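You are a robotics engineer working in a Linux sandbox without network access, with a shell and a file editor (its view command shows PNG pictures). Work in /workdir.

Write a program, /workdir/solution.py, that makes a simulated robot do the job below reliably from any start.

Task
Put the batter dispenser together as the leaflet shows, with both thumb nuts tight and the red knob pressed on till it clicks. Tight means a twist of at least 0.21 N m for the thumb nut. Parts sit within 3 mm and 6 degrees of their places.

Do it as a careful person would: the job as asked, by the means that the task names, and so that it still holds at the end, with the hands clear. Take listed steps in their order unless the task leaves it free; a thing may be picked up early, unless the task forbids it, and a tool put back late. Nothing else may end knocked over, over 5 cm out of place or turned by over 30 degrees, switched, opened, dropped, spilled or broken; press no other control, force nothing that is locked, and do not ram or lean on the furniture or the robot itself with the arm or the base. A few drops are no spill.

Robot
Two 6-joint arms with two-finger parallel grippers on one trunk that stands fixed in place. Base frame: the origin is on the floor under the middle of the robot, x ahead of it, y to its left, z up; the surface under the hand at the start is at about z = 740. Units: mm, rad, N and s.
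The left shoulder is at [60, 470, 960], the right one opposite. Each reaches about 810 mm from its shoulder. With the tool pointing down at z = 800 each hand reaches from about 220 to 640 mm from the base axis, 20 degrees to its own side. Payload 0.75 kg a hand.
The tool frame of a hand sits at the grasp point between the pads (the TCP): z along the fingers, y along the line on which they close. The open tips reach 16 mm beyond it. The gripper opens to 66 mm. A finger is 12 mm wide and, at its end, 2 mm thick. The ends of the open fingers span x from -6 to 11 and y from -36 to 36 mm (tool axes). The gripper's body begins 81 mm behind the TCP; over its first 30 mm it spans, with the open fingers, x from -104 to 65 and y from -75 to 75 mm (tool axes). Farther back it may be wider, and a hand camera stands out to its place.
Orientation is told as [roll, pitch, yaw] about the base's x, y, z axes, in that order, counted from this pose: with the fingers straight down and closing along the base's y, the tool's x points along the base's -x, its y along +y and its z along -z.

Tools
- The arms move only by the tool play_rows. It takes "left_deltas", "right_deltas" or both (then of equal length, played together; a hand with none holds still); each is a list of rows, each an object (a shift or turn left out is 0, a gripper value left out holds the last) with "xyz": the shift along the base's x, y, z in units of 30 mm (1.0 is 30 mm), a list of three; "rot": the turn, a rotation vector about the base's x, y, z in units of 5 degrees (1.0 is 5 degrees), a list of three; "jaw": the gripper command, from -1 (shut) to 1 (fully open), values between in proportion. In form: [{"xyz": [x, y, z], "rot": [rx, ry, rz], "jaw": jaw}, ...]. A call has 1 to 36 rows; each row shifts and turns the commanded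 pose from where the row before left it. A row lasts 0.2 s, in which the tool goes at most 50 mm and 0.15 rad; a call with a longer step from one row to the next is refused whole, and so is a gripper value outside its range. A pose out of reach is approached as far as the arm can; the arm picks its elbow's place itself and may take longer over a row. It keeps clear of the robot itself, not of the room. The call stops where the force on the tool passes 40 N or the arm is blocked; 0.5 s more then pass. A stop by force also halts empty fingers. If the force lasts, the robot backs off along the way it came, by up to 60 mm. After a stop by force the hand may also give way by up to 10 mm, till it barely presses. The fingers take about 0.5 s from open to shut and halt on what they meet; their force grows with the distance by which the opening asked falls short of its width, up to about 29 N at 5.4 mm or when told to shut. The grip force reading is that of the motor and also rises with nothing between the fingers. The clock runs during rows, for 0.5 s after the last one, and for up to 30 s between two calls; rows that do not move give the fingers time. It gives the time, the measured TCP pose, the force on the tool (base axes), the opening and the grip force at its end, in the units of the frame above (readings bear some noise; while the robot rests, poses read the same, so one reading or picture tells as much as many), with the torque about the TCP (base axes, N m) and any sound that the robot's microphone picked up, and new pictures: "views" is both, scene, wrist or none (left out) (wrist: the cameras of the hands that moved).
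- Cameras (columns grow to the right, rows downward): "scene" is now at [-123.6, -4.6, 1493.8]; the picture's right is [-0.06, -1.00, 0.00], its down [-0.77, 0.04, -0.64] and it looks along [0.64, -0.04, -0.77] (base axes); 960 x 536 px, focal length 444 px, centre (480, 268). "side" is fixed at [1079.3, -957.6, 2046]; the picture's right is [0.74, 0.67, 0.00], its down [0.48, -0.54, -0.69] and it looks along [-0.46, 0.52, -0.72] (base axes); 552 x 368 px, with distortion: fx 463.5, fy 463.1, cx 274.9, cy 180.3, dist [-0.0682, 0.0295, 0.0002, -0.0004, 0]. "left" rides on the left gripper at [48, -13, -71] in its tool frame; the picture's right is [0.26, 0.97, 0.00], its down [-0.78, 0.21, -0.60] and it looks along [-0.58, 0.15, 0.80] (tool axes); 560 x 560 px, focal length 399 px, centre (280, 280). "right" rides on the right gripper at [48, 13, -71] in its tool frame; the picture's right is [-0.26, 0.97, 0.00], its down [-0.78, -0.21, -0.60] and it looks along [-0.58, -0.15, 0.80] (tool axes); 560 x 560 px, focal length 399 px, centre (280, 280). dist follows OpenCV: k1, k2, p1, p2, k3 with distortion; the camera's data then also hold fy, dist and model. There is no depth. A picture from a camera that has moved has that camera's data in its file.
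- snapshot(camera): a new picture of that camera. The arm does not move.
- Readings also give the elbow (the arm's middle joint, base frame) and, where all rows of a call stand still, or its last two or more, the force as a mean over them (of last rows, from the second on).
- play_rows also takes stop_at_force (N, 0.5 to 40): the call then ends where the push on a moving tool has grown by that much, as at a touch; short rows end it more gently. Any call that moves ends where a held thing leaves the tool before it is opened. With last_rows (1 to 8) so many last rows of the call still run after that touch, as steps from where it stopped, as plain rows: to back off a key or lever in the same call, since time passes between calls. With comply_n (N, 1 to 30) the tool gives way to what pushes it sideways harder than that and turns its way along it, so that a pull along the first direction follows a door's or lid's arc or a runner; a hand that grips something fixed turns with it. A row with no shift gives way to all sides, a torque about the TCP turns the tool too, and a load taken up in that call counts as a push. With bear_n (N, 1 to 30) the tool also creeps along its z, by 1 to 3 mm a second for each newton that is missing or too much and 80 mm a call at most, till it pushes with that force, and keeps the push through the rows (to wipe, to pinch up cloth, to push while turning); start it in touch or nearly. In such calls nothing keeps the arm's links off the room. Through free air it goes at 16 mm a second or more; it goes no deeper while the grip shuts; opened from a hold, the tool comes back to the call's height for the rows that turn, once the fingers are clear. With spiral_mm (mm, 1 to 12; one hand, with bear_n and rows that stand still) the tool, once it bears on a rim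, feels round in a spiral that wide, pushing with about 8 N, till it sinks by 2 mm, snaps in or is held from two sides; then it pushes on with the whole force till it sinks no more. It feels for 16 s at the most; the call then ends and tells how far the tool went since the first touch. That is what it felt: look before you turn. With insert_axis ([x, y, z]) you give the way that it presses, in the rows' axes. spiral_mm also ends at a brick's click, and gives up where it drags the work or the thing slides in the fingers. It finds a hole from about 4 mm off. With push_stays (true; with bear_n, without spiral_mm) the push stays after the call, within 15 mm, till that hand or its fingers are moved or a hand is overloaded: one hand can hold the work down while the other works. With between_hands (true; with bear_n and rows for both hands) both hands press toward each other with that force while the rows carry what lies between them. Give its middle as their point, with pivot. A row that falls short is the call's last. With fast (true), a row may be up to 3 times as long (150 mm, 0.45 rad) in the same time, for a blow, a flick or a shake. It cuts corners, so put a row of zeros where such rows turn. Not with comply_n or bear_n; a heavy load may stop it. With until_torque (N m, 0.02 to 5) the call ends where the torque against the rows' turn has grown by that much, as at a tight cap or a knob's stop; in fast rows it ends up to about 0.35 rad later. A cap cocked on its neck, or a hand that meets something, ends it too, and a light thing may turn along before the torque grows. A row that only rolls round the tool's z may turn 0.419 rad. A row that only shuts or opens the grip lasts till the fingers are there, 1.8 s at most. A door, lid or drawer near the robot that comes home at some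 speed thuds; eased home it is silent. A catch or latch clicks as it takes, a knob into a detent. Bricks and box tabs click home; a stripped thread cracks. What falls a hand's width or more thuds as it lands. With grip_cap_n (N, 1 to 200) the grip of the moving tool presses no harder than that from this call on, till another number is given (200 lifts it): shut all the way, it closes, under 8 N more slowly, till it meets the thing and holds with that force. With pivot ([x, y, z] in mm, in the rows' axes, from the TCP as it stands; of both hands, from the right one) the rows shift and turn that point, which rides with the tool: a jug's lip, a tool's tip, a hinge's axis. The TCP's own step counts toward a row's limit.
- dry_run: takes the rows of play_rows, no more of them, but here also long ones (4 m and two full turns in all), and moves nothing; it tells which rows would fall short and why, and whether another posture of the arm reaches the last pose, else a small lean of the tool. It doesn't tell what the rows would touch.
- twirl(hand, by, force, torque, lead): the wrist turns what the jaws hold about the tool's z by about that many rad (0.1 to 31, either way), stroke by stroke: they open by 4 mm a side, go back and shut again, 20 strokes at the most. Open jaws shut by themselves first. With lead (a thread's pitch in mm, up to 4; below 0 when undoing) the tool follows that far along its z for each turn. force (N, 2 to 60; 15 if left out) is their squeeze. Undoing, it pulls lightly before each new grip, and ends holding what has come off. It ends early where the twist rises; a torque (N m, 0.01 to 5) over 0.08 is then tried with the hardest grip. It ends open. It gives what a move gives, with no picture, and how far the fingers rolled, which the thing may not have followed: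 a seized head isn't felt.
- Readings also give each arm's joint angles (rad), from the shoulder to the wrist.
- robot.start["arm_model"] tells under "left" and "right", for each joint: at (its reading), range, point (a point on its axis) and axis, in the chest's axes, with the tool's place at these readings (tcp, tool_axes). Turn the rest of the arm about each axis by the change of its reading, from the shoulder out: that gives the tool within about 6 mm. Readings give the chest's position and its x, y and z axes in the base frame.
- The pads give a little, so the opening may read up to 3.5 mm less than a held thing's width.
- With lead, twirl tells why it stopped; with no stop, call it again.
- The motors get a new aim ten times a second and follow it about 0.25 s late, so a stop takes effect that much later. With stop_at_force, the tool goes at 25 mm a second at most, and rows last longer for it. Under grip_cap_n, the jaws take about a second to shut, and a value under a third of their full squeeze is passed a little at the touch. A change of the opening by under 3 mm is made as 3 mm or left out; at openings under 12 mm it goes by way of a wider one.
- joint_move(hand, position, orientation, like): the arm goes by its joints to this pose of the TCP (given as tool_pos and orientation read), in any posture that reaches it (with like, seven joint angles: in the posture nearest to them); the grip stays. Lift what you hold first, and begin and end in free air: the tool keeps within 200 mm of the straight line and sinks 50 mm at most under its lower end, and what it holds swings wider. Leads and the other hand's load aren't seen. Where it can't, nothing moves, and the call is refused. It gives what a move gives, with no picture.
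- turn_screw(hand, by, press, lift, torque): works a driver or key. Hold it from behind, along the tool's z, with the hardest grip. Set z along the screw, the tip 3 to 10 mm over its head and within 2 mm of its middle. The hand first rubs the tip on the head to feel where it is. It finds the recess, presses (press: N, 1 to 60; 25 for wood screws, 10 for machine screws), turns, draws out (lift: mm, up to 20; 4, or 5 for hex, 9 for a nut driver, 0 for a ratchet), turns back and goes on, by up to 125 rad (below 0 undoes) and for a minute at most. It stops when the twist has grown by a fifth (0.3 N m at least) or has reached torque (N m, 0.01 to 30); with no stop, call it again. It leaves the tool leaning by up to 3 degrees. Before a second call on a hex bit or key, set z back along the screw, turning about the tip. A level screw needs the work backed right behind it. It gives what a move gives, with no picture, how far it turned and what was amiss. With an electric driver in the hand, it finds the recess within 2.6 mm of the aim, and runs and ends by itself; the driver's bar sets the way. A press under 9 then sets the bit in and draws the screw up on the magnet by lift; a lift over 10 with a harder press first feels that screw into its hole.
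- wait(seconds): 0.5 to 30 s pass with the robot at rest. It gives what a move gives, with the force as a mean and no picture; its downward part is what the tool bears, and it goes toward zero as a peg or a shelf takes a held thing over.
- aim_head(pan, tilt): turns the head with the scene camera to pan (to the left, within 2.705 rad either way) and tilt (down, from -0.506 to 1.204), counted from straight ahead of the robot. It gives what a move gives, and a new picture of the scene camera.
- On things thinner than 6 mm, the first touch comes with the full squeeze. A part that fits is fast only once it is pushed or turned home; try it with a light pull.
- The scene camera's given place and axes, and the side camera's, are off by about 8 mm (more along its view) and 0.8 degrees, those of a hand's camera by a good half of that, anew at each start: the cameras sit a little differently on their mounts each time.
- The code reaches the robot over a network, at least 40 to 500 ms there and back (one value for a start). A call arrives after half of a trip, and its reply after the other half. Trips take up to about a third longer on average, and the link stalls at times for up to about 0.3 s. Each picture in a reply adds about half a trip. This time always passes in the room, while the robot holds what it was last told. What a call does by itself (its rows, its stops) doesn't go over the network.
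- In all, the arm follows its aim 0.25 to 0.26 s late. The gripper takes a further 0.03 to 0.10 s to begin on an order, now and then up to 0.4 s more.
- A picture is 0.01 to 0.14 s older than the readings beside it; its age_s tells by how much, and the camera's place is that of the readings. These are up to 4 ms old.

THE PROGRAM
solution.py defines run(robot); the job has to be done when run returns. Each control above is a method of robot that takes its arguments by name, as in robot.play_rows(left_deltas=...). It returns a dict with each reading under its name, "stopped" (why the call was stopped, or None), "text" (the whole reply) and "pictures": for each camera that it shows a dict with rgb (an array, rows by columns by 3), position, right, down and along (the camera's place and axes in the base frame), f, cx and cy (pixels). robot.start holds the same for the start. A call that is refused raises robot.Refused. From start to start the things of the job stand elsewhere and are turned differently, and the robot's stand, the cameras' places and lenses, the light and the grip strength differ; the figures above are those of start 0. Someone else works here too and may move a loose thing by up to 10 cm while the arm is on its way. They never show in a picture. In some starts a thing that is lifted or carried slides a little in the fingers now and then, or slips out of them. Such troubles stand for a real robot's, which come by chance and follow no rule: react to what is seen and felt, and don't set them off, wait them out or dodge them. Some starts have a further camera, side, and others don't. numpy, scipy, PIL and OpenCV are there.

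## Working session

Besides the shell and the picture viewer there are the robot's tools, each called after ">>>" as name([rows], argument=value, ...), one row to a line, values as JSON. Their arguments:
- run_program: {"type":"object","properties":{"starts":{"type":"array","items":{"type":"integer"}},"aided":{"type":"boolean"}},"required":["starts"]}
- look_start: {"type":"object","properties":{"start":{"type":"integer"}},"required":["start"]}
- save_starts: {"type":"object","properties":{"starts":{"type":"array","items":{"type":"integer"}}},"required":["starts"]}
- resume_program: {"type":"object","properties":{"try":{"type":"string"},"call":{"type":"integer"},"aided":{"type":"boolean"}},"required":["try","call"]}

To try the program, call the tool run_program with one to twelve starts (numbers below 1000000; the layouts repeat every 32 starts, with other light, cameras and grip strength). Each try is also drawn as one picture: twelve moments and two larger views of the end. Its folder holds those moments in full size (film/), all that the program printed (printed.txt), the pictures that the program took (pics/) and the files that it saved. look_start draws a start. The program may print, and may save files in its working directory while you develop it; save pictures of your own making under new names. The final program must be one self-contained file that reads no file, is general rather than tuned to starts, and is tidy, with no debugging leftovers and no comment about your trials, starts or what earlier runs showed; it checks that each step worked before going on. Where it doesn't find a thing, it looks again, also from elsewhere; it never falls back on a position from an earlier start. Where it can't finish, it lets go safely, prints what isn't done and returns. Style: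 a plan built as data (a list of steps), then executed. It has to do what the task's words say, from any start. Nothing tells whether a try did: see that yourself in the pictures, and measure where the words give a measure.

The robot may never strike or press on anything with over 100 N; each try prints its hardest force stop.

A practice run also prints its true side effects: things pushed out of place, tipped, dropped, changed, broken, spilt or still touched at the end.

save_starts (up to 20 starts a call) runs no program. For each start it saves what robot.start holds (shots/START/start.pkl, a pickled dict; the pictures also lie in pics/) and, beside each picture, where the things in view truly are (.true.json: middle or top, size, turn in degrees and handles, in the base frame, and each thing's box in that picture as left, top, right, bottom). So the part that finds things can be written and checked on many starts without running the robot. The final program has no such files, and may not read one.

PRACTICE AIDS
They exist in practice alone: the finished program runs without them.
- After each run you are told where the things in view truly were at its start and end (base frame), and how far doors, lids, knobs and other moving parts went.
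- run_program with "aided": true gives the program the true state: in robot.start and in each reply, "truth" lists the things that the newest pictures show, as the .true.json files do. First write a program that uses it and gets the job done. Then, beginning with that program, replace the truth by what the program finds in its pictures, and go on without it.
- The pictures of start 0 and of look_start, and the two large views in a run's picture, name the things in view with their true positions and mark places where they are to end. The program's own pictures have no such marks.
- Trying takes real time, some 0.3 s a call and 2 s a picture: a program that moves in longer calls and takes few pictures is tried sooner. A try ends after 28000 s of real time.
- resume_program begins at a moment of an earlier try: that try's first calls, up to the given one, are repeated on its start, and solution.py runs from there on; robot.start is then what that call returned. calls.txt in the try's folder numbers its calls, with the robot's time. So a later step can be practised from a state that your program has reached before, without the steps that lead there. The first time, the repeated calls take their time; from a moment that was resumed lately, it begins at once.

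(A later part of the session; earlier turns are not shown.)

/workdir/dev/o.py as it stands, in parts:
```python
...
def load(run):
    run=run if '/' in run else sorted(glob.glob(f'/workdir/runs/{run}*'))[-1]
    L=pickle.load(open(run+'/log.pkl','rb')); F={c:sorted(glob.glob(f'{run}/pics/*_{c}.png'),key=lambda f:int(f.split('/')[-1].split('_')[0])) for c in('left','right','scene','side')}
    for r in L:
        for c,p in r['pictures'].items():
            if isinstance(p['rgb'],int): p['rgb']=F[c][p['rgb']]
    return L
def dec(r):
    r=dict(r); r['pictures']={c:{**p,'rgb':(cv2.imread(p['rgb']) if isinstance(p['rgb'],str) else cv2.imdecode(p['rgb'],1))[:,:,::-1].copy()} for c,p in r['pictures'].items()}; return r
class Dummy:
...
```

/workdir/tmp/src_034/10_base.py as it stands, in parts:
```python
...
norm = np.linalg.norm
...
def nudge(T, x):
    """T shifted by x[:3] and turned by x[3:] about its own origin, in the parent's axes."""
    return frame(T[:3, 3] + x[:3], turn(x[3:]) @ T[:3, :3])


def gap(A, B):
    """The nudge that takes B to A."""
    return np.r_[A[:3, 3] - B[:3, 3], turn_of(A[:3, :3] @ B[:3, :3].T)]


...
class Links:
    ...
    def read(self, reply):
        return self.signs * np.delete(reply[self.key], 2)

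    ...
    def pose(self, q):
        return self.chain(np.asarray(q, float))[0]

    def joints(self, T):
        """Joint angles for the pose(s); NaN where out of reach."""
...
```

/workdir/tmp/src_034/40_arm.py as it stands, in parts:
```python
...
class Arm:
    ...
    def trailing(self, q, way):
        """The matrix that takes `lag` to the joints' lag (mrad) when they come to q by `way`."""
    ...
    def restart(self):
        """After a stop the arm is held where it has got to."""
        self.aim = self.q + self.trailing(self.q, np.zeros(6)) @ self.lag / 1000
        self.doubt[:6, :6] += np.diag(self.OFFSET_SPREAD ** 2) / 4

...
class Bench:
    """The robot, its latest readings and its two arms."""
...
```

```bash
cd /workdir; cat src/70_skills.py src/90_plan.py src/55_kinds.py dev/tail.py
```

```text
# ---------------------------------------------------------------- picking up and moving parts

class Hands(Eyes):
    """Gets a part into a hand, in a grip in which it can be put in its place."""

    def carry_costs(self, thing, arm, start, ends, rise, clutter):
        """The strain of taking the thing from `start` to each of the `ends` (rows) in each grip (columns)."""
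        kind, costs = thing.kind, np.full((len(ends), len(thing.kind.grips)), np.inf)
        take = self.strain(arm, start @ kind.grips, kind.opening, clutter, 30) + kind.costs
        usable = np.isfinite(take)
        if usable.any():
            put = self.strain(arm, ends[:, None] @ kind.grips[usable], kind.opening - 4, clutter, rise)
            costs[:, usable] = take[usable] + put
        return costs

    def best_carry(self, thing, start, end, rise, clutter):
        """The strain, arm and grip of the easiest direct carry."""
        choices = []
        for arm in self.arms:
            costs = self.carry_costs(thing, arm, start, end @ thing.kind.turns, rise, clutter).min(0)
            choices.append((costs.min(), arm, thing.kind.grips[costs.argmin()]))
        return min(choices, key=lambda choice: choice[0])

    def free_spots(self, thing, rest, clutter):
        """Poses in which the thing could be left in this way of resting, the handiest first."""
        spots = grid(np.arange(262, 570, 22), np.arange(-300, 260, 22))
        spots, points = np.c_[spots, ground(spots)], carry(rest, thing.shape.corners)
        foot = points[points[:, 2] < 10, None] + 7 * spin(ROUND[::3])[:, :, 0]
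        level = np.ptp(ground(spots[:, None] + foot.reshape(-1, 3)), axis=1) == 0
        tall = cKDTree(clutter.tree.data[clutter.tree.data[:, 2] > TABLE + 8.5, :2])
        room = tall.query((spots[:, None] + points)[..., :2])[0].min(1)
        far = sum(norm(spots - arm.root[:3, 3] - arm.links.shoulder, axis=1) ** 2 for arm in self.arms) ** 0.5
        chosen = [RACK] if thing.name == "bar" and abs(rest[1, 0]) > 0.99 else []
        for i in np.argsort(far - 4 * np.minimum(room, 40)):
            if level[i] and room[i] > 14 and all(norm(spots[i] - np.array(other)) > 50 for other in chosen):
                chosen.append(spots[i])
        return frame(np.reshape(chosen, (-1, 3))) @ rest

    def relay(self, thing, end, rise, later=(), limit=np.inf):
        """Moves the thing to where its carry to `end` strains less than `limit`; tells whether there is such a place.

        The shapes `later` are those that will be in the way by then.
        """
        now, then = self.clutter(without=[thing]), self.clutter(without=[thing], more=later)
        for rests in thing.kind.stable:
            best, spots = (np.inf,), zip_longest(*(self.free_spots(thing, rest, then) for rest in rests))
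            for count, spot in enumerate(spot for row in spots for spot in row if spot is not None):
                if count >= 40 or count >= 5 and best[0] < 4 + count / 2:
                    break
                cost, arm, grip = self.best_carry(thing, thing.pose, spot, 30, now)
                onward = self.best_carry(thing, spot, end, rise, then)[0] if cost < best[0] else np.inf
                if onward < limit and cost + onward < best[0]:
                    best = (cost + onward, arm, grip, spot)
            if best[0] < np.inf:
                note("relay", thing.name, best[0], best[1].name, show(best[3]), count)
                self.pick(thing, *best[1:3])
                self.put_aside(thing, best[3:])
                return True
        return False

    def pick(self, thing, arm, grip):
        self.park(arm.other)
        self.travel(arm, thing.pose @ grip @ frame([0, 0, -45]), thing.kind.opening)
        self.confirm(thing, arm.look())
        T = thing.pose @ grip
        for back, within in [(20, 1.5), (0, 1.2)]:
            if not arm.slide(T @ frame([0, 0, -back]), 8):
                raise Trouble(f"the hand met something near the {thing.name}")
            arm.settle(T @ frame([0, 0, -back]), within, 2)
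        before = arm.tool
        width = arm.grip(0, thing.kind.force)
        note("gripped", thing.name, width, gap(before, T))
        if abs(width - thing.kind.width + 0.5) > 3:
            arm.grip(thing.kind.opening)
            self.withdraw(arm)
            thing.lose()
            raise Trouble(f"the fingers missed the {thing.name}")
        rises, others = np.arange(20, 130, 5), self.clutter(without=[thing]).tree
        free = others.query(carry(thing.pose, thing.shape.corners) + rises[:, None, None] * UP)[0].min(1) > 6
        lifted = thing.centre[2] + rises[free.argmax()] + 10
        thing.pose, thing.arm, thing.grip, thing.views = inverse(before) @ thing.pose, arm, grip, []
        thing.pose = thing.guess().first
        for _ in range(3):
            arm.slide(raised(arm.tool, lifted - thing.centre[2]), 6)
            self.feel(thing)
            self.refit(thing, [arm.look()], (1.7, 4, 10), enough=0.55)
            if thing.centre[2] > lifted - 5:
                break

    def feel(self, thing):
        """Makes sure that the thing is still between the fingers."""
        if thing.arm.opening < max(thing.kind.width - 6, 1.5):
            thing.lose()
            raise Trouble(f"the {thing.name} slipped from the fingers")

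    def best_end(self, thing, end, rise):
        """Of the poses that look like `end`, the one that the held thing is most easily brought to, if any."""
        ends, clutter = end @ thing.kind.turns, self.clutter()
        costs = self.strain(thing.arm, ends @ inverse(thing.pose), thing.kind.opening - 4, clutter, rise, 25)
        return ends[costs.argmin()] if costs.min() < np.inf else None

    def put_aside(self, thing, wish=()):
        """Sets the held thing down on the table: as it is wished, or else on any free spot."""
        arm, clutter = thing.arm, self.clutter()
        spots = chain(wish, (spot for rest in np.vstack(thing.kind.stable) for spot in self.free_spots(thing, rest, clutter)[:12]))
        end = next((end for spot in spots if (end := self.best_end(thing, spot, 20)) is not None), None)
        if end is None:
            raise Trouble(f"there is no room to set the {thing.name} down")
        self.travel(arm, raised(end, 25) @ inverse(thing.pose))
        self.feel(thing)
        self.refit(thing, [arm.look()], (1.7, 4, 10), enough=0.55)
        T = end @ inverse(thing.pose)
        arm.slide(raised(T, 6), 8)
        arm.settle(raised(T, 6), 1, 2)
        arm.slide(raised(T, -2), 1.5, pressing=True)
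        self.let_go(thing)
        self.inspect(thing)
        self.locate(thing)

    def let_go(self, thing):
        arm = thing.arm
        thing.pose, thing.arm = thing.world, None
        arm.grip(thing.kind.opening - 4)
        self.withdraw(arm)

    def fetch(self, thing, end, rise):
        """Gets the thing in hand, by way of the table where need be; gives the pose to bring it to."""
        for _ in range(4):
            if thing.arm is None:
                self.locate(thing)
                cost, arm, grip = self.best_carry(thing, thing.pose, end, rise, self.clutter(without=[thing]))
                note("carry", thing.name, arm.name, cost, grip[:3, 3], np.degrees(np.arccos(-grip[2, 2])))
                if cost > 12 and self.relay(thing, end, rise, limit=cost / 2):
                    continue
                if cost == np.inf:
                    raise Trouble(f"the {thing.name} cannot be reached")
                self.pick(thing, arm, grip)
            chosen = self.best_end(thing, end, rise - 8)
            if chosen is not None:
                return chosen
            self.put_aside(thing)
        raise Trouble(f"no grip on the {thing.name} will do")


# ---------------------------------------------------------------- the plan

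CUP_SEAT = Seat("cup", (0, 0, 14), [Gate("base", 4, [(0, 0, 18)])], within=1)
POST_SEATS = [Seat("post", (x, 0, 14), [Gate("base", 24, [(x, 0, 38)])]) for x in (SPAN, -SPAN)]
FUNNEL_SEAT = Seat("funnel", (0, 0, 54), [Gate("base", 26, STUDS)])
VALVE_SEAT = Seat("rod", ROD_SEAT, [Gate("base", 105, [(0, 0, 165)])], within=3)
SPRING_SEAT = Seat("spring", (0, 0, 128.3), [Gate("rod", 61.7, [ROD_TIP])], "rod", drop=6)
RING_SEAT = Seat("ring", (0, 0, 128.3), [Gate("rod", 61.7, [ROD_TIP]), Gate("spring", 29.5, [SPRING_TOP])], "rod", drop=6)
BAR_SEAT = Seat("bar", (0, 0, 159), [Gate("rod", 31, [ROD_TIP]), Gate("base", 18, STUDS)])
NUT_SEATS = [Seat("nut", (x, 0, 173), [Gate("base", 4, [(x, 0, 177)])], sinks=6) for x in (SPAN, -SPAN)]
KNOB_SEAT = Seat("knob", (0, 0, 186), [Gate("rod", 4, [ROD_TIP])], "rod", sinks=7)
SEATS = [CUP_SEAT, *POST_SEATS, FUNNEL_SEAT, VALVE_SEAT, SPRING_SEAT, RING_SEAT, BAR_SEAT, *NUT_SEATS, KNOB_SEAT]
TORQUE = 0.25

PLAN = [
    ("find the parts", Builder.take_stock),
    ("move the parts that would be shut in", Builder.make_room, SEATS),
    ("set the cup in the low ring", Builder.mount, CUP_SEAT),
    ("stand the first post in its socket", Builder.mount, POST_SEATS[0]),
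    ("stand the second post in its socket", Builder.mount, POST_SEATS[1]),
    ("hang the funnel on the studs", Builder.mount, FUNNEL_SEAT),
    ("stand the valve rod in the funnel", Builder.mount, VALVE_SEAT),
    ("put the spring on the rod", Builder.mount, SPRING_SEAT),
    ("put the red ring on the rod", Builder.mount, RING_SEAT),
    ("lay the bar over the rod and the studs", Builder.mount, BAR_SEAT),
    ("set the first thumb nut on", Builder.mount, NUT_SEATS[0]),
    ("tighten the first thumb nut", Builder.tighten, NUT_SEATS[0], TORQUE),
    ("set the second thumb nut on", Builder.mount, NUT_SEATS[1]),
    ("tighten the second thumb nut", Builder.tighten, NUT_SEATS[1], TORQUE),
    ("set the red knob on the rod", Builder.mount, KNOB_SEAT),
    ("press the knob till it clicks", Builder.press, KNOB_SEAT),
]


def attempt(builder, label, action, *arguments):
    """Tries a step of the plan until it works; tells whether it did."""
    for count in range(6):
        try:
            if count:
                builder.recover(afresh=count % 2 == 0)
            action(builder, *arguments)
            note("DONE", label)
            return True
        except Trouble as trouble:
            print(f"Trying to {label}: {trouble}.")
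            note("TROUBLE", trouble)
    return False


def run(robot):
    builder = Builder(robot)
    left = list(dropwhile(lambda step: attempt(builder, *step), PLAN))
    builder.stand_clear()
    print("Not done: " + "; ".join(step[0] for step in left) + "." if left else "The dispenser is put together.")

# ---------------------------------------------------------------- the parts, and how they are held

PAD = np.array([4.0, 0.0, 8.0])
ROUND = np.arange(0, 360, 15)
LEANS = np.r_[np.arange(-40, 81, 10), np.arange(90, 301, 15)]


def holds(points, headings=ROUND, leans=LEANS, short=0.0):
    """Tool poses, in a part's frame, whose pads' middle is at one of its points, or `short` of it."""
    points = [(0, 0, point) if np.isscalar(point) else point for point in points]
    return np.array([frame(point, pointing(heading, lean)) @ frame(-PAD - short * UP)
                     for point in points for heading in headings for lean in leans])


def rests(shape, ways):
    """Poses of a shape that lies on a level top, its middle over the origin.

    Each way is a roll about its x axis, and the step and the span of its headings.
    """
    turns = np.array([spin(heading) @ turn([roll, 0, 0]) for roll, step, span in ways for heading in range(0, span, step)])
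    places = -turns @ shape.middle
    places[:, 2] = -(turns[:, 2] @ shape.skin.T).min(1)
    return frame(places, turns)


class Kind:
    """A sort of part: its shape, how it may be held, and the turns that leave it looking the same.

    `grips` are the good ones, those with the very fingertips, and those across its corners. It mostly lies
    in the `usual` ways (see rests), after a fall also in the `fallen` ones, and is set down in the `stable` ones.
    Between the pads it may sit askew by about `rock` degrees about the tool's x and z.
    """

    def __init__(self, shape, width, grips, usual, fallen, stable, turns=ROUND, flips=False, force=200, spare=14, rock=(1, 1)):
        self.shape, self.width, self.force, self.rock, self.opening = shape, width, force, rock, min(66, width + spare)
        self.usual, self.fallen = rests(shape, usual), rests(shape, usual + fallen)
        self.stable = [rests(shape, [way]) for way in stable]
        self.turns = frame(R=spin(np.array(turns, float)))
        if flips:
            self.turns = np.vstack([self.turns, self.turns @ frame(2 * shape.middle, about(0, np.pi))])
        every, balls = np.vstack(grips), hand_balls(self.opening)
        free = (cKDTree(shape.skin).query(carry(every, balls[:, :3]))[0] - balls[:, 3]).min(1) > 1.5
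        self.grips, self.costs = every[free], np.repeat([0, 1.5, 4][:len(grips)], [len(some) for some in grips])[free]


RIM = np.vstack([holds([spin(a) @ [54.2, 0, 96]], [a - 90, a + 90], LEANS[:13])
                 for a in np.outer([1, -1], np.arange(36, 145, 18)).flat])
ALONG_BAR = holds([(x, 0, 9) for x in (-40, -20, 0, 20, 40)], [0, 180])
ASKEW = np.vstack([frame(4 * UP, turn([roll, 0, 0])) @ raised(ALONG_BAR, -4) for roll in (-16, 16)])
UPRIGHT, UPENDED, LEANING, ON_SIDE, LAID = (0, 1, 1), (180, 1, 1), (22, 45, 360), (90, 15, 360), (90, 45, 360)
KINDS = {
    "base": Kind(BASE, 22, [holds([(SPAN, 0, 28)], [0], [0])], [(0, 4, 180)], [], [], [0, 180]),
    "funnel": Kind(FUNNEL, 3, [RIM], [(0, 8, 180)], [(180, 8, 180), (57, 10, 360)], [(0, 45, 180), (180, 45, 180)],
                   [0, 180], spare=22, rock=(2.6, 2.6)),
    "bar": Kind(BAR, 26, [ALONG_BAR, raised(ALONG_BAR, 3), ASKEW], [(0, 4, 180), (28, 4, 360)], [(90, 4, 180)],
                [(0, 30, 180)], [0, 180], flips=True, spare=11, rock=(3.5, 1)),
    "post": Kind(POST, 12, [holds([75, 95, 115], ROUND[::6]), holds([75, 95], ROUND[::6], short=6)],
                 [(0, 30, 90)], [(90, 5, 360)], [(0, 45, 90), LAID], ROUND[::6], rock=(0.6, 0.6)),
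    "rod": Kind(ROD, 8, [holds([108, 122])], [UPRIGHT], [(87, 6, 360)], [(87, 45, 360)]),
    "cup": Kind(CUP, 52, [holds([16])], [UPRIGHT, (12, 45, 360)], [UPENDED, ON_SIDE], [UPRIGHT, LAID], force=14),
    "knob": Kind(KNOB, 30, [holds([12]), holds([12], short=4)],
                 [UPRIGHT, LEANING, UPENDED, ON_SIDE], [(150, 45, 360)], [UPRIGHT, LAID]),
    "ring": Kind(RING, 27, [holds([12]), holds([10], short=4)],
                 [UPRIGHT, LEANING, (90, 15, 180)], [], [UPRIGHT, LAID], flips=True),
    "nut": Kind(NUT, 27, [holds([12]), holds([12], short=4)],
                [UPRIGHT, (36, 30, 360), UPENDED, ON_SIDE], [(158, 45, 360)], [UPRIGHT, LAID]),
    "spring": Kind(SPRING, 15, [holds([20]), holds([17], short=5)],
                   [UPRIGHT, (90, 15, 180)], [(72, 20, 360)], [UPRIGHT, LAID], flips=True, force=14),
}
KIT = [["base"], ["funnel", "bar"], ["post", "post", "rod", "cup"], ["knob", "ring", "nut", "nut"], ["spring"]]


def loose_guess(shape, pose, shift, tilt, rise):
    """A guess for a thing lying about: good to `shift` mm, `rise` mm in height, and turns that move its ends by `tilt` mm."""
    offsets = (shape.corners - shape.middle) @ pose[:3, :3].T
    levers = np.sqrt((offsets ** 2).sum(1, keepdims=True) - offsets ** 2).max(0)
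    return Guess(shape, pose, np.r_[shift, shift, rise, np.degrees(tilt / np.maximum(levers, 18))])


class Thing:
    """One part, and where it is: at `pose` in the room, at `pose` in the hand of `arm`, or not known.

    It was taken with `grip`, or found lying in `views`, or is mounted on its `host`.
    """

    def __init__(self, name):
        self.name, self.kind, self.shape = name, KINDS[name], KINDS[name].shape
        self.pose = self.arm = self.grip = self.host = self.last_seen = None
        self.views, self.score, self.in_view = [], 0, False

    @property
    def world(self):
        return self.pose if self.arm is None else self.arm.tool @ self.pose

    @property
    def centre(self):
        return carry(self.world, self.kind.shape.middle)

    def guess(self, scale=1.0):
        """A guess at its pose that allows for `scale` times the usual straying."""
        if self.arm is not None:
            return self.held_guess(scale)
        if self.name == "base":
            return Guess(self.shape, self.pose, [scale, scale, 0.7, 0.15, 0.15, 0.4 * scale], (0, 0, 0))
        if self.name == "rod" and self.host:
            return Guess(self.shape, self.pose, [scale, scale, 0.8, scale, scale, 0.1], (0, 0, 12))
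        return loose_guess(self.shape, self.pose, 2 * scale, scale, 1.5 if self.views or self.host else 1.5 * scale)

    def held_guess(self, scale):
        """It can slide and swivel between the pads, but these keep it centred and square."""
        (roll, twist), gripped = np.multiply(self.kind.rock, scale ** 0.5), self.pose @ self.grip
        spread = [scale, 0.7 * twist, scale, roll, 1.2 + 1.2 * scale, twist]
        guess = Guess(self.shape, self.pose, spread, carry(inverse(self.pose), PAD), self.arm)
        squaring = np.degrees(np.cross(gripped[:3, 1], [0, 1, 0]))
        guess.first = guess.nudged(self.pose, np.r_[0, -carry(gripped, PAD)[1], 0, squaring])
        return guess

    def lose(self):
        self.last_seen, self.pose, self.arm, self.host, self.views = self.centre, None, None, None, []


import os, pickle, time, traceback, resource
np.set_printoptions(suppress=True,precision=2,linewidth=200)
START=int(os.getcwd().split('start')[-1].split('_')[0])
class Logged:
    def __init__(s,robot):
        s.robot=robot; s.Refused=robot.Refused; s.start=dict(robot.start); s.log=[]; s.count={}; s.keep(s.start,'start',{})
    def keep(s,r,name,kw):
        d={k:v for k,v in {**(s.log[-1] if name=='snapshot' else {}),**r}.items() if k!='pictures'}; d['control']=name; d['kw']=kw
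        for c in r.get('pictures') or {}: s.count[c]=s.count.get(c,-1)+1
        d['pictures']={c:{k:(s.count[c] if k=='rgb' else v) for k,v in p.items()} for c,p in (r.get('pictures') or {}).items()}
        s.log.append(d)
    def __getattr__(s,name):
        def call(**kw):
            r=getattr(s.robot,name)(**kw); s.keep(r,name,kw); return r
        return call
def show(T): return np.r_[T[:3,3],yaw_of(T),tilt_of(T)]
_run=run
def run(robot):
    global LOG,NOTES
    LOG=Logged(robot); NOTES=open('notes.txt','w',buffering=1)
    try: globals().get('experiment',_run)(LOG)
    except Exception: print(traceback.format_exc()[-1200:])
    finally:
        pickle.dump(LOG.log,open('log.pkl','wb')); pickle.dump((STATES,{k:vars(s) for k,s in SHAPES.items()}),open('states.pkl','wb'))
        print('calls',len(LOG.log)-1,'cpu',round(time.process_time()),'MB',resource.getrusage(0).ru_maxrss//1024,'heard',CELLS[-1].bench.sounds)
STATES=[]; SHAPES={}; CELLS=[]
_init=Cell.__init__
def _hook(s,robot): _init(s,robot); CELLS.append(s)
Cell.__init__=_hook
def note(*w):
    print(f'[{len(LOG.log)-1}]',*[np.round(x,2) if isinstance(x,(float,np.floating)) else x for x in w],file=NOTES)
    c=CELLS[-1]
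    for t in c.things: SHAPES.setdefault(id(t.shape),t.shape)
    STATES.append((len(LOG.log)-1,[(a.error.copy(),a.stand.copy()) for a in c.arms],[(t.name,id(t.shape),t.pose.copy(),t.arm and t.arm.name) for t in c.things if t.pose is not None]))
def tell(*names,cam='scene'):
    for t in LOG.snapshot(camera=cam).get('truth',[]):
        if any(n in t['name'] for n in names): note('   TRUE',t['name'],t['centre'],t['yaw'],t['tilt'],t['foot_top_z'])
```

```bash
cd /workdir; cat dev/replay.py tmp/v1.py tmp/v2.py tmp/ed.py dev/stub.py dev/o.py
```

```text
"""python3 dev/replay.py RUN SRCDIR : replays logged replies through the program; dumps lag per call to tmp/replay_RUN.pkl"""
import os,sys; os.environ['OMP_NUM_THREADS']='1'; os.environ['OPENBLAS_NUM_THREADS']='1'
exec(open('/workdir/dev/o.py').read().replace('/workdir/src/',sys.argv[2]+'/'))
L=load(sys.argv[1]); OUT=[]; PL=[]
class Done(BaseException): pass
class Replay:
    class Refused(Exception): pass
    def __init__(s): s.start={'arm_model':AM,**dec(L[0])}; s.i=0
    def __getattr__(s,name):
        def call(**kw):
            s.i+=1
            if s.i>=len(L) or L[s.i]['control']!=name: print('diverged',s.i); raise Done
            for h in HANDS:
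                a,b=kw.get(h+'_deltas'),L[s.i]['kw'].get(h+'_deltas')
                if (a is None)!=(b is None) or a and (len(a)!=len(b) or abs(np.subtract(a[0].get('xyz',0),b[0].get('xyz',0))).max()>.05): print('diverged',s.i); raise Done
            OUT.append((s.i,[(a.lag.copy(),a.aim.copy()) for a in C[0].arms]))
            return dec(L[s.i])
        return call
C=[]; _i=Cell.__init__
def hook(s,r): _i(s,r); C.append(s)
Cell.__init__=hook
_p=Arm.play
def play(s,path,opening=None,pressing=False,**o):
    i=R.i; ok=_p(s,path,opening,pressing,**o); PL.append((i,R.i,s.name,np.array(path),pressing,ok,s.lag.copy())); return ok
Arm.play=play
def show(T): return 0
R=Replay()
try: run(R)
except Done: pass
pickle.dump((OUT,PL),open(f'/workdir/tmp/replay_{sys.argv[1]}.pkl','wb'))
"""per-view apparent base offset"""
exec(open('/workdir/dev/o.py').read())
np.set_printoptions(precision=1)
run=sorted(glob.glob(f'/workdir/runs/{sys.argv[1]}*'))[-1]; L=load(run); S,SH=pickle.load(open(run+'/states.pkl','rb'))
b=Bench(Dummy(dec(L[0]))); A={a.name:a for a in b.arms}
def shape(k): s=Shape(); vars(s).update(SH[k]); return s
lo,hi=int(sys.argv[2]),int(sys.argv[3]); ref=None
for i in range(lo,min(hi,len(L))):
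    for h in A:
        if h not in L[i]['pictures']: continue
        later=[s for s in S if s[0]>=i] or S[-1:]; st=later[0]
        for a,(e,s) in zip(b.arms,st[1]): a.error,a.stand=e,s
        v=View(dec(L[i]),A[h]); T=[(n,shape(k),p,A.get(a)) for n,k,p,a in st[2]]
        n,sh,p,_=[t for t in T if t[0]=='base'][0]
        if ref is None: ref=p
        oth=[(s,v.anchor(a)@q) for n,s,q,a in T if n!='base']
        g=Guess(sh,ref,[3,3,3,.3,.3,.6],(0,0,150))
        if judge(g,[v],oth)<0 or g.seen<35 or norm(v.eye-ref[:3,3]-[0,0,150])>260: continue
        s0=g.score; fit(g,[v],oth); w=unit(ref[:3,3]+[0,0,150]-v.eye)
        print(i,h[0],'hold' if v.openings[A[h]]<60 else '    ',g.moved[:3],g.doubt[:3],f'{s0:.2f}->{g.score:.2f}',g.seen,'dir',w,'q',v.joints[A[h]])
"""inter-arm disagreement at the base: survey views, cup/post phase, top phase"""
exec(open('/workdir/dev/o.py').read())
np.set_printoptions(precision=1)
def shape(k): s=Shape(); vars(s).update(SH[k]); return s
for name in sys.argv[1:]:
    run=sorted(glob.glob(f'/workdir/runs/{name}*'))[-1]; L=load(run); S,SH=pickle.load(open(run+'/states.pkl','rb'))
    b=Bench(Dummy(dec(L[0]))); A={a.name:a for a in b.arms}
    done=[int(l[1:l.index(']')]) for l in open(run+'/notes.txt') if 'DONE' in l]
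    out=[]
    for lo,hi,z in[(1,done[0],20),(done[1],done[4],30),(done[5],done[8],150)]:
        res={h:[] for h in A}; ref=None
        for i in range(lo,hi):
            for h in A:
                if h not in L[i]['pictures']: continue
                st=[s for s in S if s[0]>=max(i,done[0])][0 if i>done[0] else 0]
                if i<=done[0]: st=[s for s in S if s[0]<=done[0]][-1]
                for a,(e,s) in zip(b.arms,st[1]): a.error,a.stand=e,s
                v=View(dec(L[i]),A[h]); T=[(n,shape(k),p,A.get(a)) for n,k,p,a in st[2]]
                n,sh,p,_=[t for t in T if t[0]=='base'][0]
                if ref is None: ref=p
                oth=[(s,v.anchor(a)@q) for n,s,q,a in T if n!='base']
                g=Guess(sh,ref,[3,3,3,.3,.3,.6],(0,0,z))
                if judge(g,[v],oth)<0 or g.seen<50 or norm(v.eye-ref[:3,3]-[0,0,z])>(400 if lo==1 else 260): continue
                fit(g,[v],oth)
                if g.score>.45: res[h].append(g.moved[:3])
        m={h:np.median(r,0) if r else np.zeros(3)*np.nan for h,r in res.items()}
        out.append(f"{m['left']-m['right']} ({len(res['left'])},{len(res['right'])})")
    print(name,ref[:2,3],*out,flush=True)
def sub(f,a,b):
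    f=f if '/' in f else __import__('glob').glob(f'/workdir/src/{f}*')[0]
    s=open(f).read(); assert s.count(a)==1,(f,a,s.count(a)); open(f,'w').write(s.replace(a,b))
def between(f,a,b,new):
    f=f if '/' in f else __import__('glob').glob(f'/workdir/src/{f}*')[0]
    s=open(f).read(); i=s.index(a); j=s.index(b,i) if b else len(s); open(f,'w').write(s[:i]+new+s[j:])
"""planner test: perfect arms, no pictures. python3 dev/stub.py [-v] starts"""
exec(open('/workdir/dev/o.py').read()); sys.path.insert(0,'/workdir/tmp'); from tab import truth
N={'dispenser base':'base','batter funnel':'funnel','bridge bar':'bar','drip catcher':'cup','square post':'post','valve rod':'rod','coil spring':'spring','portion ring':'ring','thumb nut':'nut','lift knob':'knob'}
V='-v' in sys.argv; OUT=[]
def note(*w):
    if V and w[0] not in('hover','peck','sits','turn','pressing','gripped','  lined'): print(*[np.round(x,1) if isinstance(x,(float,np.floating,np.ndarray)) else x for x in w])
    if w[0]=='carry' and w[3]>5: OUT.append(f'{w[1]}:{w[2][0]}{w[3]:.0f}')
    if w[0]=='relay': OUT.append(f'RELAY {w[1]} {w[2]:.0f} t{w[4][4]:.0f}')
    if w[0]=='TROUBLE': OUT.append(f'!!{w[1]}')
    if w[0]=='stroke' and w[2]<7: OUT.append(f'stroke{w[2]}')
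    if w[0]=='press' and w[2]>3: OUT.append(f'press{w[2]:.0f}')
def who():
    import traceback
    return label[-12:]+':'+'>'.join(f.name for f in traceback.extract_stack()[-7:-3])
def setq(arm,q):
    arm.bench.reply[arm.links.key]=np.insert(q*arm.links.signs,2,0); arm.aim=q
def play(arm,path,opening=None,pressing=False,**o):
    path=np.array(path); r=arm.bench.reply; r['stopped']=None
    if opening is not None and not C.held(arm): r[arm.name+'_gripper_width']=opening
    fn=sys._getframe(2).f_code.co_name; fn=sys._getframe(3).f_code.co_name if fn=='slide' else fn
    if 'until_torque' in o:
        r['stopped']='torque'; setq(arm,path[1]); return False
    if sys._getframe(1).f_code.co_name=='press': arm.bench.sounds.append('snap'); return True
    if not pressing:
        tgt=[t for t in C.things if t.pose is not None and t.arm is None and norm(t.centre-arm.tool[:3,3])<t.shape.radius+30] if fn in('twist','press') else []
        cl=C.clutter(arm,without=tgt).clearance(arm,path,arm.opening,C.load(arm) if fn=='travel' else None).min()
        if cl<(2 if fn=='travel' else -0.5): OUT.append(f'close({who()},{cl:.0f})')
    if arm.links.room(path).min()<-0.05: OUT.append(f'limit({who()},{arm.links.room(path).min():.2f},{arm.links.room(path).argmin()}/{len(path)})')
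    setq(arm,path[-1]); return True
def grip(arm,opening,force=200):
    if opening==0: opening=min((t for t in C.things if t.pose is not None),key=lambda t:cKDTree(carry(t.world,t.shape.skin)).query(carry(arm.tool,PAD))[0]+30*(t.name=='base')).kind.width
    arm.bench.reply[arm.name+'_gripper_width']=opening; return opening
def look(arm):
    v=copy(arm.first_view); v.joints={a:a.q for a in C.arms}; v.openings={a:a.opening for a in C.arms}; v.locate(); return v
Arm.play,Arm.grip,Arm.look=play,grip,look; Arm.settle=lambda s,T,*a:None
polish=lambda *a,**k:None
def refit(s,thing,views,*a,**k):
    if thing.host and thing.name=='nut' and sys._getframe(3).f_code.co_name=='tighten': thing.pose[2,3]=740+NUT_TIGHT
    if sys._getframe(1).f_code.co_name=='line_up' and not thing.host and thing.name!='base':
        l=sys._getframe(1).f_locals
        for m in l['marks']:
            ey=[unit(v.eye-m) for v in views if v.sees((m+8*unit(v.eye-m))[None],C.screens(thing))[0]]
            ang=max([np.degrees(np.arccos(min(1,abs(a@b)))) for a in ey for b in ey]+[0])
            if ang<25 and l['scale']==1 and (len(l['marks'])==1 or not ey): OUT.append(f'views({thing.name},{len(ey)},{ang:.0f})')
    return True
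Builder.refit=refit; Builder.confirm=Builder.inspect=lambda *a:None
R0=dec(load('031_start0')[0])
def world(s):
    global C
    C=c=Builder(Dummy(R0)); T=truth(s); rod=[t for t in T if t['name']=='valve rod'][0]['centre']; d=np.array([rod[0]-435,rod[1]+270,0.])
    lf=([t['centre'][1]-d[1] for t in T if 'leaflet' in t['name'] and 'batter' in t['name']]+[-25])[0]
    c.fixtures=fixture_points(lf-214); c.backdrop=[(LEAFLET,frame([0,lf,0])@LEAFLET_POSE)]
    for a in c.arms: a.stand=frame(-d); setq(a,a.joints(a.rest)); a.first_view.locate()
    T+=[dict(name=n,centre=np.array(p)+d,yaw=0,tilt=0) for k,n,p in[(5,'lift knob',(267,-169,757)),(26,'lift knob',(267,-324,754)),(31,'portion ring',(253,-68,750))] if k==s]
    for t in T:
        if t['name'] in N:
            th=Thing(N[t['name']]); p=np.array(t['centre'])-d; R=spin(t['yaw'])
            if th.name=='bar': R=min((R@turn([k*t['tilt'],0,0]) for k in(1,-1)),key=lambda R:-R[:2,2]@(p[:2]-[310,-25]))
            elif t['tilt']>60: R=R@turn([t['tilt'],0,0])
            elif t['tilt']:
                ring=p+16*spin(ROUND)[:,:,0]; w=-((ground(ring)-740)[:,None]*(ring-p)).sum(0)+[1e-3,0,0]; R=turn(t['tilt']*unit(np.cross(UP,w)))@R
            th.pose=frame(p,R)@frame(-th.shape.middle); c.things.append(th)
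    return c
if __name__=='__main__':
  _print=print
  for s in [int(a) for a in sys.argv[1:] if a!='-v']:
    OUT.clear(); t0=time.time(); c=world(s)
    if len(c.things)<12: print(s,'missing',sorted(t.name for t in c.things)); continue
    for label,action,*args in PLAN[1:]:
        try: action(c,*args)
        except Trouble as e: OUT.append(f'!!{label}: {e}'); break
    c.stand_clear(); print(s,f'{time.time()-t0:.0f}s',*dict.fromkeys(OUT),sep=' | ',flush=True)
import os; os.environ['OMP_NUM_THREADS']='1'; os.environ['OPENBLAS_NUM_THREADS']='1'
import glob,pickle,time,sys
for f in sorted(glob.glob('/workdir/src/*.py')): exec(compile(open(f).read(),f,'exec'))
np.set_printoptions(suppress=True,precision=2,linewidth=200)
AM=pickle.load(open('/workdir/tmp/arm_model.pkl','rb'))
def load(run):
    run=run if '/' in run else sorted(glob.glob(f'/workdir/runs/{run}*'))[-1]
    L=pickle.load(open(run+'/log.pkl','rb')); F={c:sorted(glob.glob(f'{run}/pics/*_{c}.png'),key=lambda f:int(f.split('/')[-1].split('_')[0])) for c in('left','right','scene','side')}
    for r in L:
        for c,p in r['pictures'].items():
            if isinstance(p['rgb'],int): p['rgb']=F[c][p['rgb']]
    return L
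def dec(r):
    r=dict(r); r['pictures']={c:{**p,'rgb':(cv2.imread(p['rgb']) if isinstance(p['rgb'],str) else cv2.imdecode(p['rgb'],1))[:,:,::-1].copy()} for c,p in r['pictures'].items()}; return r
class Dummy:
    def __init__(s,r): s.start={'arm_model':AM,**r}
ERR={1:[[-0.25,-0.25,-0.22,-1.41,-3.58,2.99,-2.85,-1.36,2.45,0.02,0.31,0.08],[-0.41,-0.34,0.22,-0.98,-0.75,1.71,-3.5,0.86,-0.87,0.33,0.41,0.01]],
22:[[0.01,0.14,0.52,0.58,0.23,0.33,-2.53,2.28,2.49,-0.25,0.16,-0.01],[0.65,0.17,0.35,-0.91,-0.72,-1.2,-1.38,-2.24,-0.13,0.35,-0.09,-0.01]]}
def views_of(L,arms,pick=lambda i,r:i>0):
    out=[]
    for i,r in enumerate(L):
        for a in arms:
            if a.name in r.get('pictures',{}) and pick(i,r):
                v=View(dec(r),a); v.n=i; out.append(v)
    return out
def draw(v,items,held=(),at=None,r=None,n=400,count=200,gamma=.75,edges=False,holder=None,others=()):
    im=(255*(v.rgb[:,:,::-1]/255.)**gamma).astype(np.uint8)
    if edges:
        v.edge_distance(np.zeros((1,2)),np.ones((1,2))); im[v.distances.min(0)==0]=(0,255,0)
    if at is None: M=np.array([[-560/n,0,559.5],[0,-560/n,559.5]])
    else:
        at=np.array(at,float); u=v.project(at); s=r*v.f/norm(v.eye-at); up=v.project(at+[0,0,5])-u; a=np.arctan2(up[0],-up[1]); c,sn=np.cos(a),np.sin(a); k=2*s/n
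        M=np.array([[c*k,-sn*k,0],[sn*k,c*k,0]]); M[:,2]=u-M[:,:2]@[n/2,n/2]
    im=cv2.warpAffine(im,M,(n,n),flags=cv2.INTER_CUBIC|cv2.WARP_INVERSE_MAP); Mi=cv2.invertAffineTransform(M)
    for its,h,col in((items,False,(255,0,255)),(held,True,(0,255,0))):
        for sh,T in its:
            for u in Sight(v,Guess(sh,T,[1]*6,arm=(holder or v.arm) if h else None),count,others).pixels(T)[0]: cv2.circle(im,tuple(np.round((Mi@[*u,1])*16).astype(int)),9,col,-1,cv2.LINE_AA,4)
    cv2.putText(im,f"{getattr(v,'n','')}{v.arm.name[0]}",(3,14),0,.5,(0,255,0),1)
    return im
def sheet(ims,cols=4,out='/workdir/tmp/m.png'):
    ims=list(ims); H=max(i.shape[0] for i in ims); W=max(i.shape[1] for i in ims)
    ims=[cv2.copyMakeBorder(i,0,H-i.shape[0],0,W-i.shape[1],0) for i in ims]
    while len(ims)%cols: ims.append(np.zeros_like(ims[0]))
    cv2.imwrite(out,np.vstack([np.hstack(ims[i:i+cols]) for i in range(0,len(ims),cols)]))
def near(views,p,n,m=20): p=np.array(p,float); return sorted([v for v in views if v.shows(v.project(p[None]),m)[0]],key=lambda v:norm(v.eye-p))[:n]
def show(T): return np.r_[T[:3,3],yaw_of(T),tilt_of(T)]
```

```bash
cd /workdir; cat tmp/k1.py; ls tmp/*.pkl; ls runs | tail -22; cat > tmp/k2.py <<'E'
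exec(open('/workdir/dev/o.py').read())
for n in ['034_start78','034_start38','034_start37','034_start68']:
    L=load(n); b=Bench(Dummy(dec(L[0])))
    for a in b.arms:
        lag=a.lag.copy(); lag[:6]=0
        print(n,a.name,gap(a.links.pose(a.q+a.trailing(a.q,np.zeros(6))@lag/1000),a.links.pose(a.q)))
E
python3 tmp/k2.py
```

```text
exec(open('/workdir/dev/o.py').read())
np.set_printoptions(precision=1)
run=sys.argv[1]; h=sys.argv[2]; lo,hi=int(sys.argv[3]),int(sys.argv[4])
L=load(run); K=Links({'arm_model':AM,**L[0]},h); arm=Arm.__new__(Arm); arm.links=K
def jac(q):
    T,elbow,wrist,fore=K.chain(q); level=about(2,q[0])[:,1]
    axes=np.array([UP,level,level,fore[:,2],(fore@about(2,q[3]))[:,1],T[:3,2]])
    lev=T[:3,3]-np.array([K.shoulder,K.shoulder,elbow,wrist,wrist,wrist])
    return np.vstack([np.cross(axes,lev).T/1000,axes.T])
cmd=K.pose(K.read(L[0])); D=[]
for i,r in enumerate(L):
    rows=r['kw'].get(h+'_deltas')
    if not rows: continue
    for w in rows: cmd=nudge(cmd,np.r_[np.array(w.get('xyz',[0,0,0]))*30,np.array(w.get('rot',[0,0,0]))*5])
    q=K.read(r); st=bool(r['stopped']) or 'out of reach' in r['text']
    if st: cmd=K.pose(q)
    tau=jac(q).T@np.r_[r[h+'_force'],r[h+'_wrist_torque']]
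    D.append((i,q,tau,gap(cmd,K.pose(q)),st,len(rows),[round(w['jaw']*33+33) for w in rows if 'jaw' in w],'until_torque' in r['kw']))
first=next((k for k,d in enumerate(D) if d[4] or d[7]),len(D))
# model: J^-1 gap = -c*tau + sag + offset
A=[];b=[]
def row(q,tau):
    H=arm.trailing(q,np.zeros(6)); return np.c_[H[:,:6],np.diag(tau),H[:,12:18]]
for i,q,tau,g,*_ in D[:first]:
    A.append(row(q,tau)); b.append(np.linalg.solve(jac(q),np.r_[g[:3],np.radians(g[3:])*1000]))
A=np.vstack(A); b=np.concatenate(b); x=np.linalg.lstsq(A,b,rcond=None)[0]
print('fit',x[:6],x[6:12],x[12:],'rms',(A@x-b).reshape(-1,6).std(0),first)
for i,q,tau,g,st,n,jaw,ut in D:
    if lo<=i<=hi:
        pred=jac(q)@(row(q,tau)@x)
        print(i,n,jaw,'T' if ut else ' ','STOP' if st else '','real-book',pred[:3]-g[:3],np.degrees(pred[3:]/1000)-g[3:],'tau',tau)
tmp/T.pkl
tmp/arm_model.pkl
tmp/cal1.pkl
tmp/cal_006_start1.pkl
tmp/cal_006_start22.pkl
tmp/cams5.pkl
tmp/cams5b.pkl
tmp/fingers.pkl
tmp/lf1.pkl
tmp/lf13.pkl
tmp/lf24.pkl
tmp/lf6.pkl
tmp/replay_034_start37.pkl
tmp/replay_034_start78.pkl
tmp/scal_0.pkl
tmp/scal_1.pkl
tmp/scal_10.pkl
tmp/scal_13.pkl
tmp/scal_14.pkl
tmp/scal_18.pkl
tmp/scal_2.pkl
tmp/scal_21.pkl
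tmp/scal_24.pkl
tmp/scal_26.pkl
tmp/scal_29.pkl
tmp/scal_30.pkl
tmp/scal_31.pkl
tmp/scal_5.pkl
tmp/scal_6.pkl
tmp/scal_7.pkl
tmp/state_0.pkl
tmp/state_14.pkl
tmp/state_2.pkl
tmp/state_7.pkl
032_start30
032_start7
033_start32
033_start34
033_start35
033_start36
033_start39
033_start43
033_start46
033_start51
033_start57
033_start61
034_start37
034_start38
034_start40
034_start41
034_start42
034_start45
034_start47
034_start68
034_start78
034_start89
034_start78 left [ 1.02 -0.91  7.6  -0.78 -0.88  0.  ]
034_start78 right [ 0.53  0.49  8.4   0.84 -0.91  0.  ]
034_start38 left [ 0.29 -0.42 12.52 -1.29 -0.88  0.  ]
034_start38 right [ 0.29  0.11  5.34  0.33 -0.88  0.  ]
034_start37 left [-0.18  0.26 12.66 -1.3  -0.88 -0.  ]
034_start37 right [ 0.42  0.2   5.18  0.39 -0.83  0.  ]
034_start68 left [-0.32  0.39  7.35 -0.89 -0.73 -0.  ]
034_start68 right [-0.22 -0.29  9.72  1.08 -0.82  0.  ]
```

```bash
cd /workdir; cat > tmp/k3.py <<'E'
exec(open('/workdir/dev/o.py').read().replace('/workdir/src/','/workdir/tmp/src_034/'))
np.set_printoptions(precision=1)
def sim(run,reset,drift=5):
    L=load(run); OUT,PL=pickle.load(open(f'/workdir/tmp/replay_{run}.pkl','rb')); b=Bench(Dummy(dec(L[0]))); A={a.name:a for a in b.arms}; res=[]
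    def absorb(a):
        if reset:
            loose=a.lag.copy(); loose[6:18]=0; a.aim=a.aim-a.trailing(a.q,np.zeros(6))@loose/1000; a.lag-=loose
    for a in b.arms: absorb(a)
    for i,j,h,path,pressing,ok,_ in PL:
        a=A[h]; b.reply={**b.reply,**L[i]}; start=last=a.q; way=np.zeros(6)
        for q in path:
            m=abs(q-last)>8e-4; way,last=np.where(m,np.sign(q-last),way),np.where(m,q,last)
        rows=[w for k in range(i+1,j+1) for w in L[k]['kw'][h+'_deltas']]; P=a.links.pose(a.aim); Ps=[]
        for w in rows: P=nudge(P,np.r_[np.array(w['xyz'])*30,np.array(w['rot'])*5]); Ps.append(P)
        b.reply={**b.reply,**L[j]}
        if not ok: a.restart(); continue
        peak=a.links.joints(Ps[-2]); a.aim=a.links.joints(Ps[-1])
        if np.isnan(peak).any() or np.isnan(a.aim).any(): print('nan',i); a.restart(); continue
        moved=norm(a.q-start); a.doubt+=np.diag(np.r_[[0.1+0.5*moved]*3,[0]*15,[0.3+drift*moved]*6]**2)
        if not pressing and way.any():
            H=a.trailing(a.q,way)[way!=0]; gain=a.doubt@H.T@np.linalg.inv(H@a.doubt@H.T+4*np.eye(len(H)))
            inn=1000*(peak-a.q)[way!=0]-H@a.lag; e=np.zeros(6); e[way!=0]=inn/1000
            res.append((i,moved,norm(gap(a.links.pose(a.q+e),a.links.pose(a.q))[:3]),abs(a.lag[:3]).max()))
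            a.lag+=gain@inn; a.lag[6:12]=np.clip(a.lag[6:12],.5,20); a.doubt-=gain@H@a.doubt; absorb(a)
    return np.array(res)
for run in ['034_start78','034_start37']:
    for reset,drift in((0,5),(1,5),(1,3),(1,2)):
        r=sim(run,reset,drift); n=len(r)
        print(run,reset,drift,*[np.r_[np.percentile(p[p[:,1]<.15,2],[50,90]),np.percentile(p[p[:,1]>=.15,2],[50,90,100])] for p in np.array_split(r,3)],r[:,3].max().round())
E
python3 tmp/k3.py
```

```text
034_start78 0 5 [1.7 3.5 2.4 5.  8.8] [1.7 3.6 2.2 4.4 9.5] [ 2.7 13.4  4.1 17.4 30.2] 77.0
034_start78 1 5 [1.8 3.9 2.4 4.8 8.6] [1.7 3.8 1.9 4.4 9.8] [ 2.7 13.6  2.8  8.6 25.4] 0.0
034_start78 1 3 [1.9 3.9 2.3 4.3 8.5] [1.8 4.  1.9 4.3 9.6] [ 2.7 13.2  2.6  8.7 24.6] 0.0
034_start78 1 2 [1.8 4.  2.2 4.2 8.4] [1.7 4.1 1.8 4.1 9.5] [ 2.7 12.8  2.6  8.9 23.8] 0.0
034_start37 0 5 [1.8 3.2 2.8 5.5 9. ] [ 1.8  3.9  2.3  5.8 28.2] [ 1.9  4.1  2.4  6.2 27.7] 32.0
034_start37 1 5 [ 1.9  3.3  2.6  6.  13.5] [1.8 3.9 2.4 5.  9.2] [1.9 4.1 2.1 3.7 6.6] 0.0
034_start37 1 3 [ 1.8  3.3  2.5  5.9 13.3] [1.8 4.  2.4 4.8 9.1] [2.  4.1 2.  3.4 6.1] 0.0
034_start37 1 2 [ 1.8  3.3  2.4  5.5 13. ] [1.9 3.9 2.3 4.7 8.9] [1.9 4.2 2.  3.2 5.6] 0.0
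```

```bash
cd /workdir; cat >> tmp/k3.py <<'E'
r=sim('034_start78',1,3); L=load('034_start78')
for i,m,e,_ in r:
    i=int(i)
    if e>7 and i>300: print(i,round(m,2),round(e,1),[('S' if L[k]['stopped'] else '')+('T' if 'until_torque' in L[k]['kw'] else '')+('g' if 'grip_cap_n' in L[k]['kw'] else '')+'.' for k in range(i-4,i+2)])
E
python3 tmp/k3.py | tail -n +9 | head -50; grep "DONE\|TROUBLE" runs/034_start78/notes.txt
```

```text
383 0.18 8.5 ['.', '.', '.', '.', '.', '.']
496 0.58 9.6 ['.', '.', '.', '.', '.', '.']
505 0.27 8.6 ['.', '.', '.', '.', '.', '.']
562 0.85 7.7 ['.', '.', '.', '.', '.', '.']
579 0.05 15.0 ['.', '.', '.', '.', '.', '.']
816 2.02 7.9 ['g.', '.', '.', '.', '.', '.']
879 0.13 14.4 ['.', 'g.', 'T.', 'g.', '.', '.']
927 2.81 7.6 ['.', '.', 'g.', 'T.', 'g.', '.']
978 0.15 9.2 ['.', 'g.', 'T.', 'g.', '.', '.']
985 0.05 7.6 ['.', '.', '.', '.', '.', '.']
994 0.2 10.2 ['.', '.', '.', '.', '.', '.']
1054 0.1 12.5 ['.', '.', '.', '.', '.', '.']
1060 0.13 8.2 ['.', '.', 'g.', 'ST.', 'g.', '.']
1089 0.05 7.2 ['.', '.', 'g.', 'ST.', 'g.', '.']
1090 0.14 9.0 ['.', 'g.', 'ST.', 'g.', '.', '.']
1110 0.25 8.5 ['.', '.', '.', '.', '.', '.']
1111 0.1 26.0 ['.', '.', '.', '.', '.', '.']
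1112 0.04 25.8 ['.', '.', '.', '.', '.', '.']
1113 0.04 25.5 ['.', '.', '.', '.', '.', '.']
1116 0.11 11.4 ['.', '.', '.', 'g.', 'g.', '.']
1117 0.21 18.9 ['.', '.', 'g.', 'g.', '.', '.']
1120 3.64 11.0 ['g.', '.', '.', '.', '.', '.']
1122 1.07 8.6 ['.', '.', '.', '.', '.', '.']
1124 0.12 9.6 ['.', '.', '.', '.', '.', '.']
1134 0.15 23.7 ['.', '.', '.', '.', '.', '.']
1135 0.03 23.2 ['.', '.', '.', '.', '.', '.']
1136 0.02 23.3 ['.', '.', '.', '.', '.', '.']
1139 0.07 19.3 ['.', '.', '.', 'g.', 'g.', '.']
1140 0.35 24.6 ['.', '.', 'g.', 'g.', '.', '.']
1142 0.12 10.4 ['g.', 'g.', '.', '.', '.', '.']
1143 2.61 19.9 ['g.', '.', '.', '.', '.', '.']
1145 0.14 11.4 ['.', '.', '.', '.', '.', '.']
1156 0.13 9.3 ['.', '.', '.', '.', '.', '.']
1157 2.96 7.1 ['.', '.', '.', '.', '.', '.']
1161 0.21 19.6 ['.', '.', '.', '.', '.', '.']
1162 0.19 21.3 ['.', '.', '.', '.', '.', '.']
1163 0.13 21.2 ['.', '.', '.', '.', '.', '.']
1166 0.13 19.0 ['.', '.', '.', 'g.', 'g.', '.']
1167 0.15 13.7 ['.', '.', 'g.', 'g.', '.', '.']
1169 0.14 17.2 ['g.', 'g.', '.', '.', '.', '.']
1170 4.14 9.3 ['g.', '.', '.', '.', '.', '.']
1173 2.36 12.8 ['.', '.', '.', '.', '.', '.']
1175 1.85 13.6 ['.', '.', '.', '.', '.', '.']
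[75] DONE find the parts
[125] DONE move the parts that would be shut in
[159] DONE set the cup in the low ring
[274] DONE stand the first post in its socket
[309] DONE stand the second post in its socket
[346] DONE hang the funnel on the studs
[373] TROUBLE the base is not where it was
[411] DONE stand the valve rod in the funnel
[456] DONE put the spring on the rod
[484] TROUBLE the rod is not where it was
[529] DONE put the red ring on the rod
[566] TROUBLE the base is not where it was
[590] TROUBLE the bar has shifted
[680] TROUBLE the base is not where it was
[749] DONE lay the bar over the rod and the studs
[767] TROUBLE the base is not where it was
[818] DONE set the first thumb nut on
[985] TROUBLE the nut is not to be seen on its stud
[1041] TROUBLE the base is not where it was
[1097] TROUBLE the base is not where it was
[1124] TROUBLE the fingers missed the nut
[1148] TROUBLE the fingers missed the nut
[1175] TROUBLE the fingers missed the nut
```

```bash
cd /workdir; cat tmp/cl.py | head -20; python3 tmp/cl.py 034_start78 1108 1117 2>&1 | cut -c1-260
```

```text
import pickle,numpy as np,sys
np.set_printoptions(suppress=True,precision=1,linewidth=220)
L=pickle.load(open(f'/workdir/runs/{sys.argv[1]}/log.pkl','rb'))
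for c in range(int(sys.argv[2]),int(sys.argv[3])+1):
    r=L[c]; kw=r['kw']; h='left' if 'left_deltas' in kw or kw.get('camera')=='left' else 'right'
    rows=kw.get(h+'_deltas',[]); x=sum((np.array(w.get('xyz',[0,0,0]))*30 for w in rows),np.zeros(3)); t=sum((np.array(w.get('rot',[0,0,0]))*5 for w in rows),np.zeros(3))
    print(c,r['control'][:4],h[0],len(rows),x,t,[round(w['jaw']*33+33) for w in rows if 'jaw' in w],'->',np.array(r[h+'_tool_pos']),np.degrees(r[h+'_orientation']),r[h+'_gripper_width'],np.array(r[h+'_force']),str(r.get('stopped'))[:70], 'OUT' if 'out of reach' in r['text'] else '')
1108 play l 28 [137.6 187.1 -18.6] [  -5.9   -2.5 -118.3] [66] -> [522.1 220.  950.2] [   6.5  -13.1 -100.5] 65.9 [-1.2  0.2 -1.7] None 
1109 snap l 0 [0. 0. 0.] [0. 0. 0.] [] -> [522.1 220.  950.2] [   6.5  -13.1 -100.5] 65.9 [-1.2  0.2 -1.7] None 
1110 play l 30 [  8.7 -87.4  13. ] [ -4.3 -24.9 124.6] [44] -> [531.4 132.8 960.1] [  1.  -30.2  27.9] 44.1 [ 8.6 -7.8  2.5] None 
1111 play l 8 [  9.8   8.3 -14.5] [-1.4 -4.  -1.2] [44] -> [541.3 140.9 938.5] [ -1.9 -32.9  28.1] 44.1 [ 11.4 -11.7  -1.3] None 
1112 play l 10 [ 26.5   8.9 -15.1] [ 0.7 -1.3  1.9] [] -> [556.  135.3 943.7] [ -3.4 -34.5  28.9] 42.9 [-10.1   2.7   8.1] None 
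1113 play l 8 [ 6.9  1.6 -7.5] [ 0.   0.4 -0.2] [] -> [561.3 130.3 944.4] [ -4.6 -34.7  29.1] 43.1 [-13.8   4.7  11.6] None 
1114 play l 7 [ 5.   1.1 -5.4] [0.2 0.6 0. ] [] -> [564.3 127.7 945. ] [ -4.8 -34.6  28.9] 43.1 [-15.4   6.6  13.5] None 
1115 play l 3 [0. 0. 0.] [0. 0. 0.] [0] -> [561.9 123.3 943.3] [ -5.2 -34.5  28.6] 0.0 [-14.2   2.6  12.8] None 
1116 play l 3 [0. 0. 0.] [0. 0. 0.] [44] -> [564.6 128.9 945. ] [ -5.  -34.6  29.2] 43.3 [-3.9 -5.5 18.6] None 
1117 play l 7 [-9.7  8.4 35.5] [-1.1 -1.5  0.3] [] -> [568.7 160.6 951.9] [ -4.  -34.2  31.5] 44.5 [-2.3  4.  -4.2] None 
```

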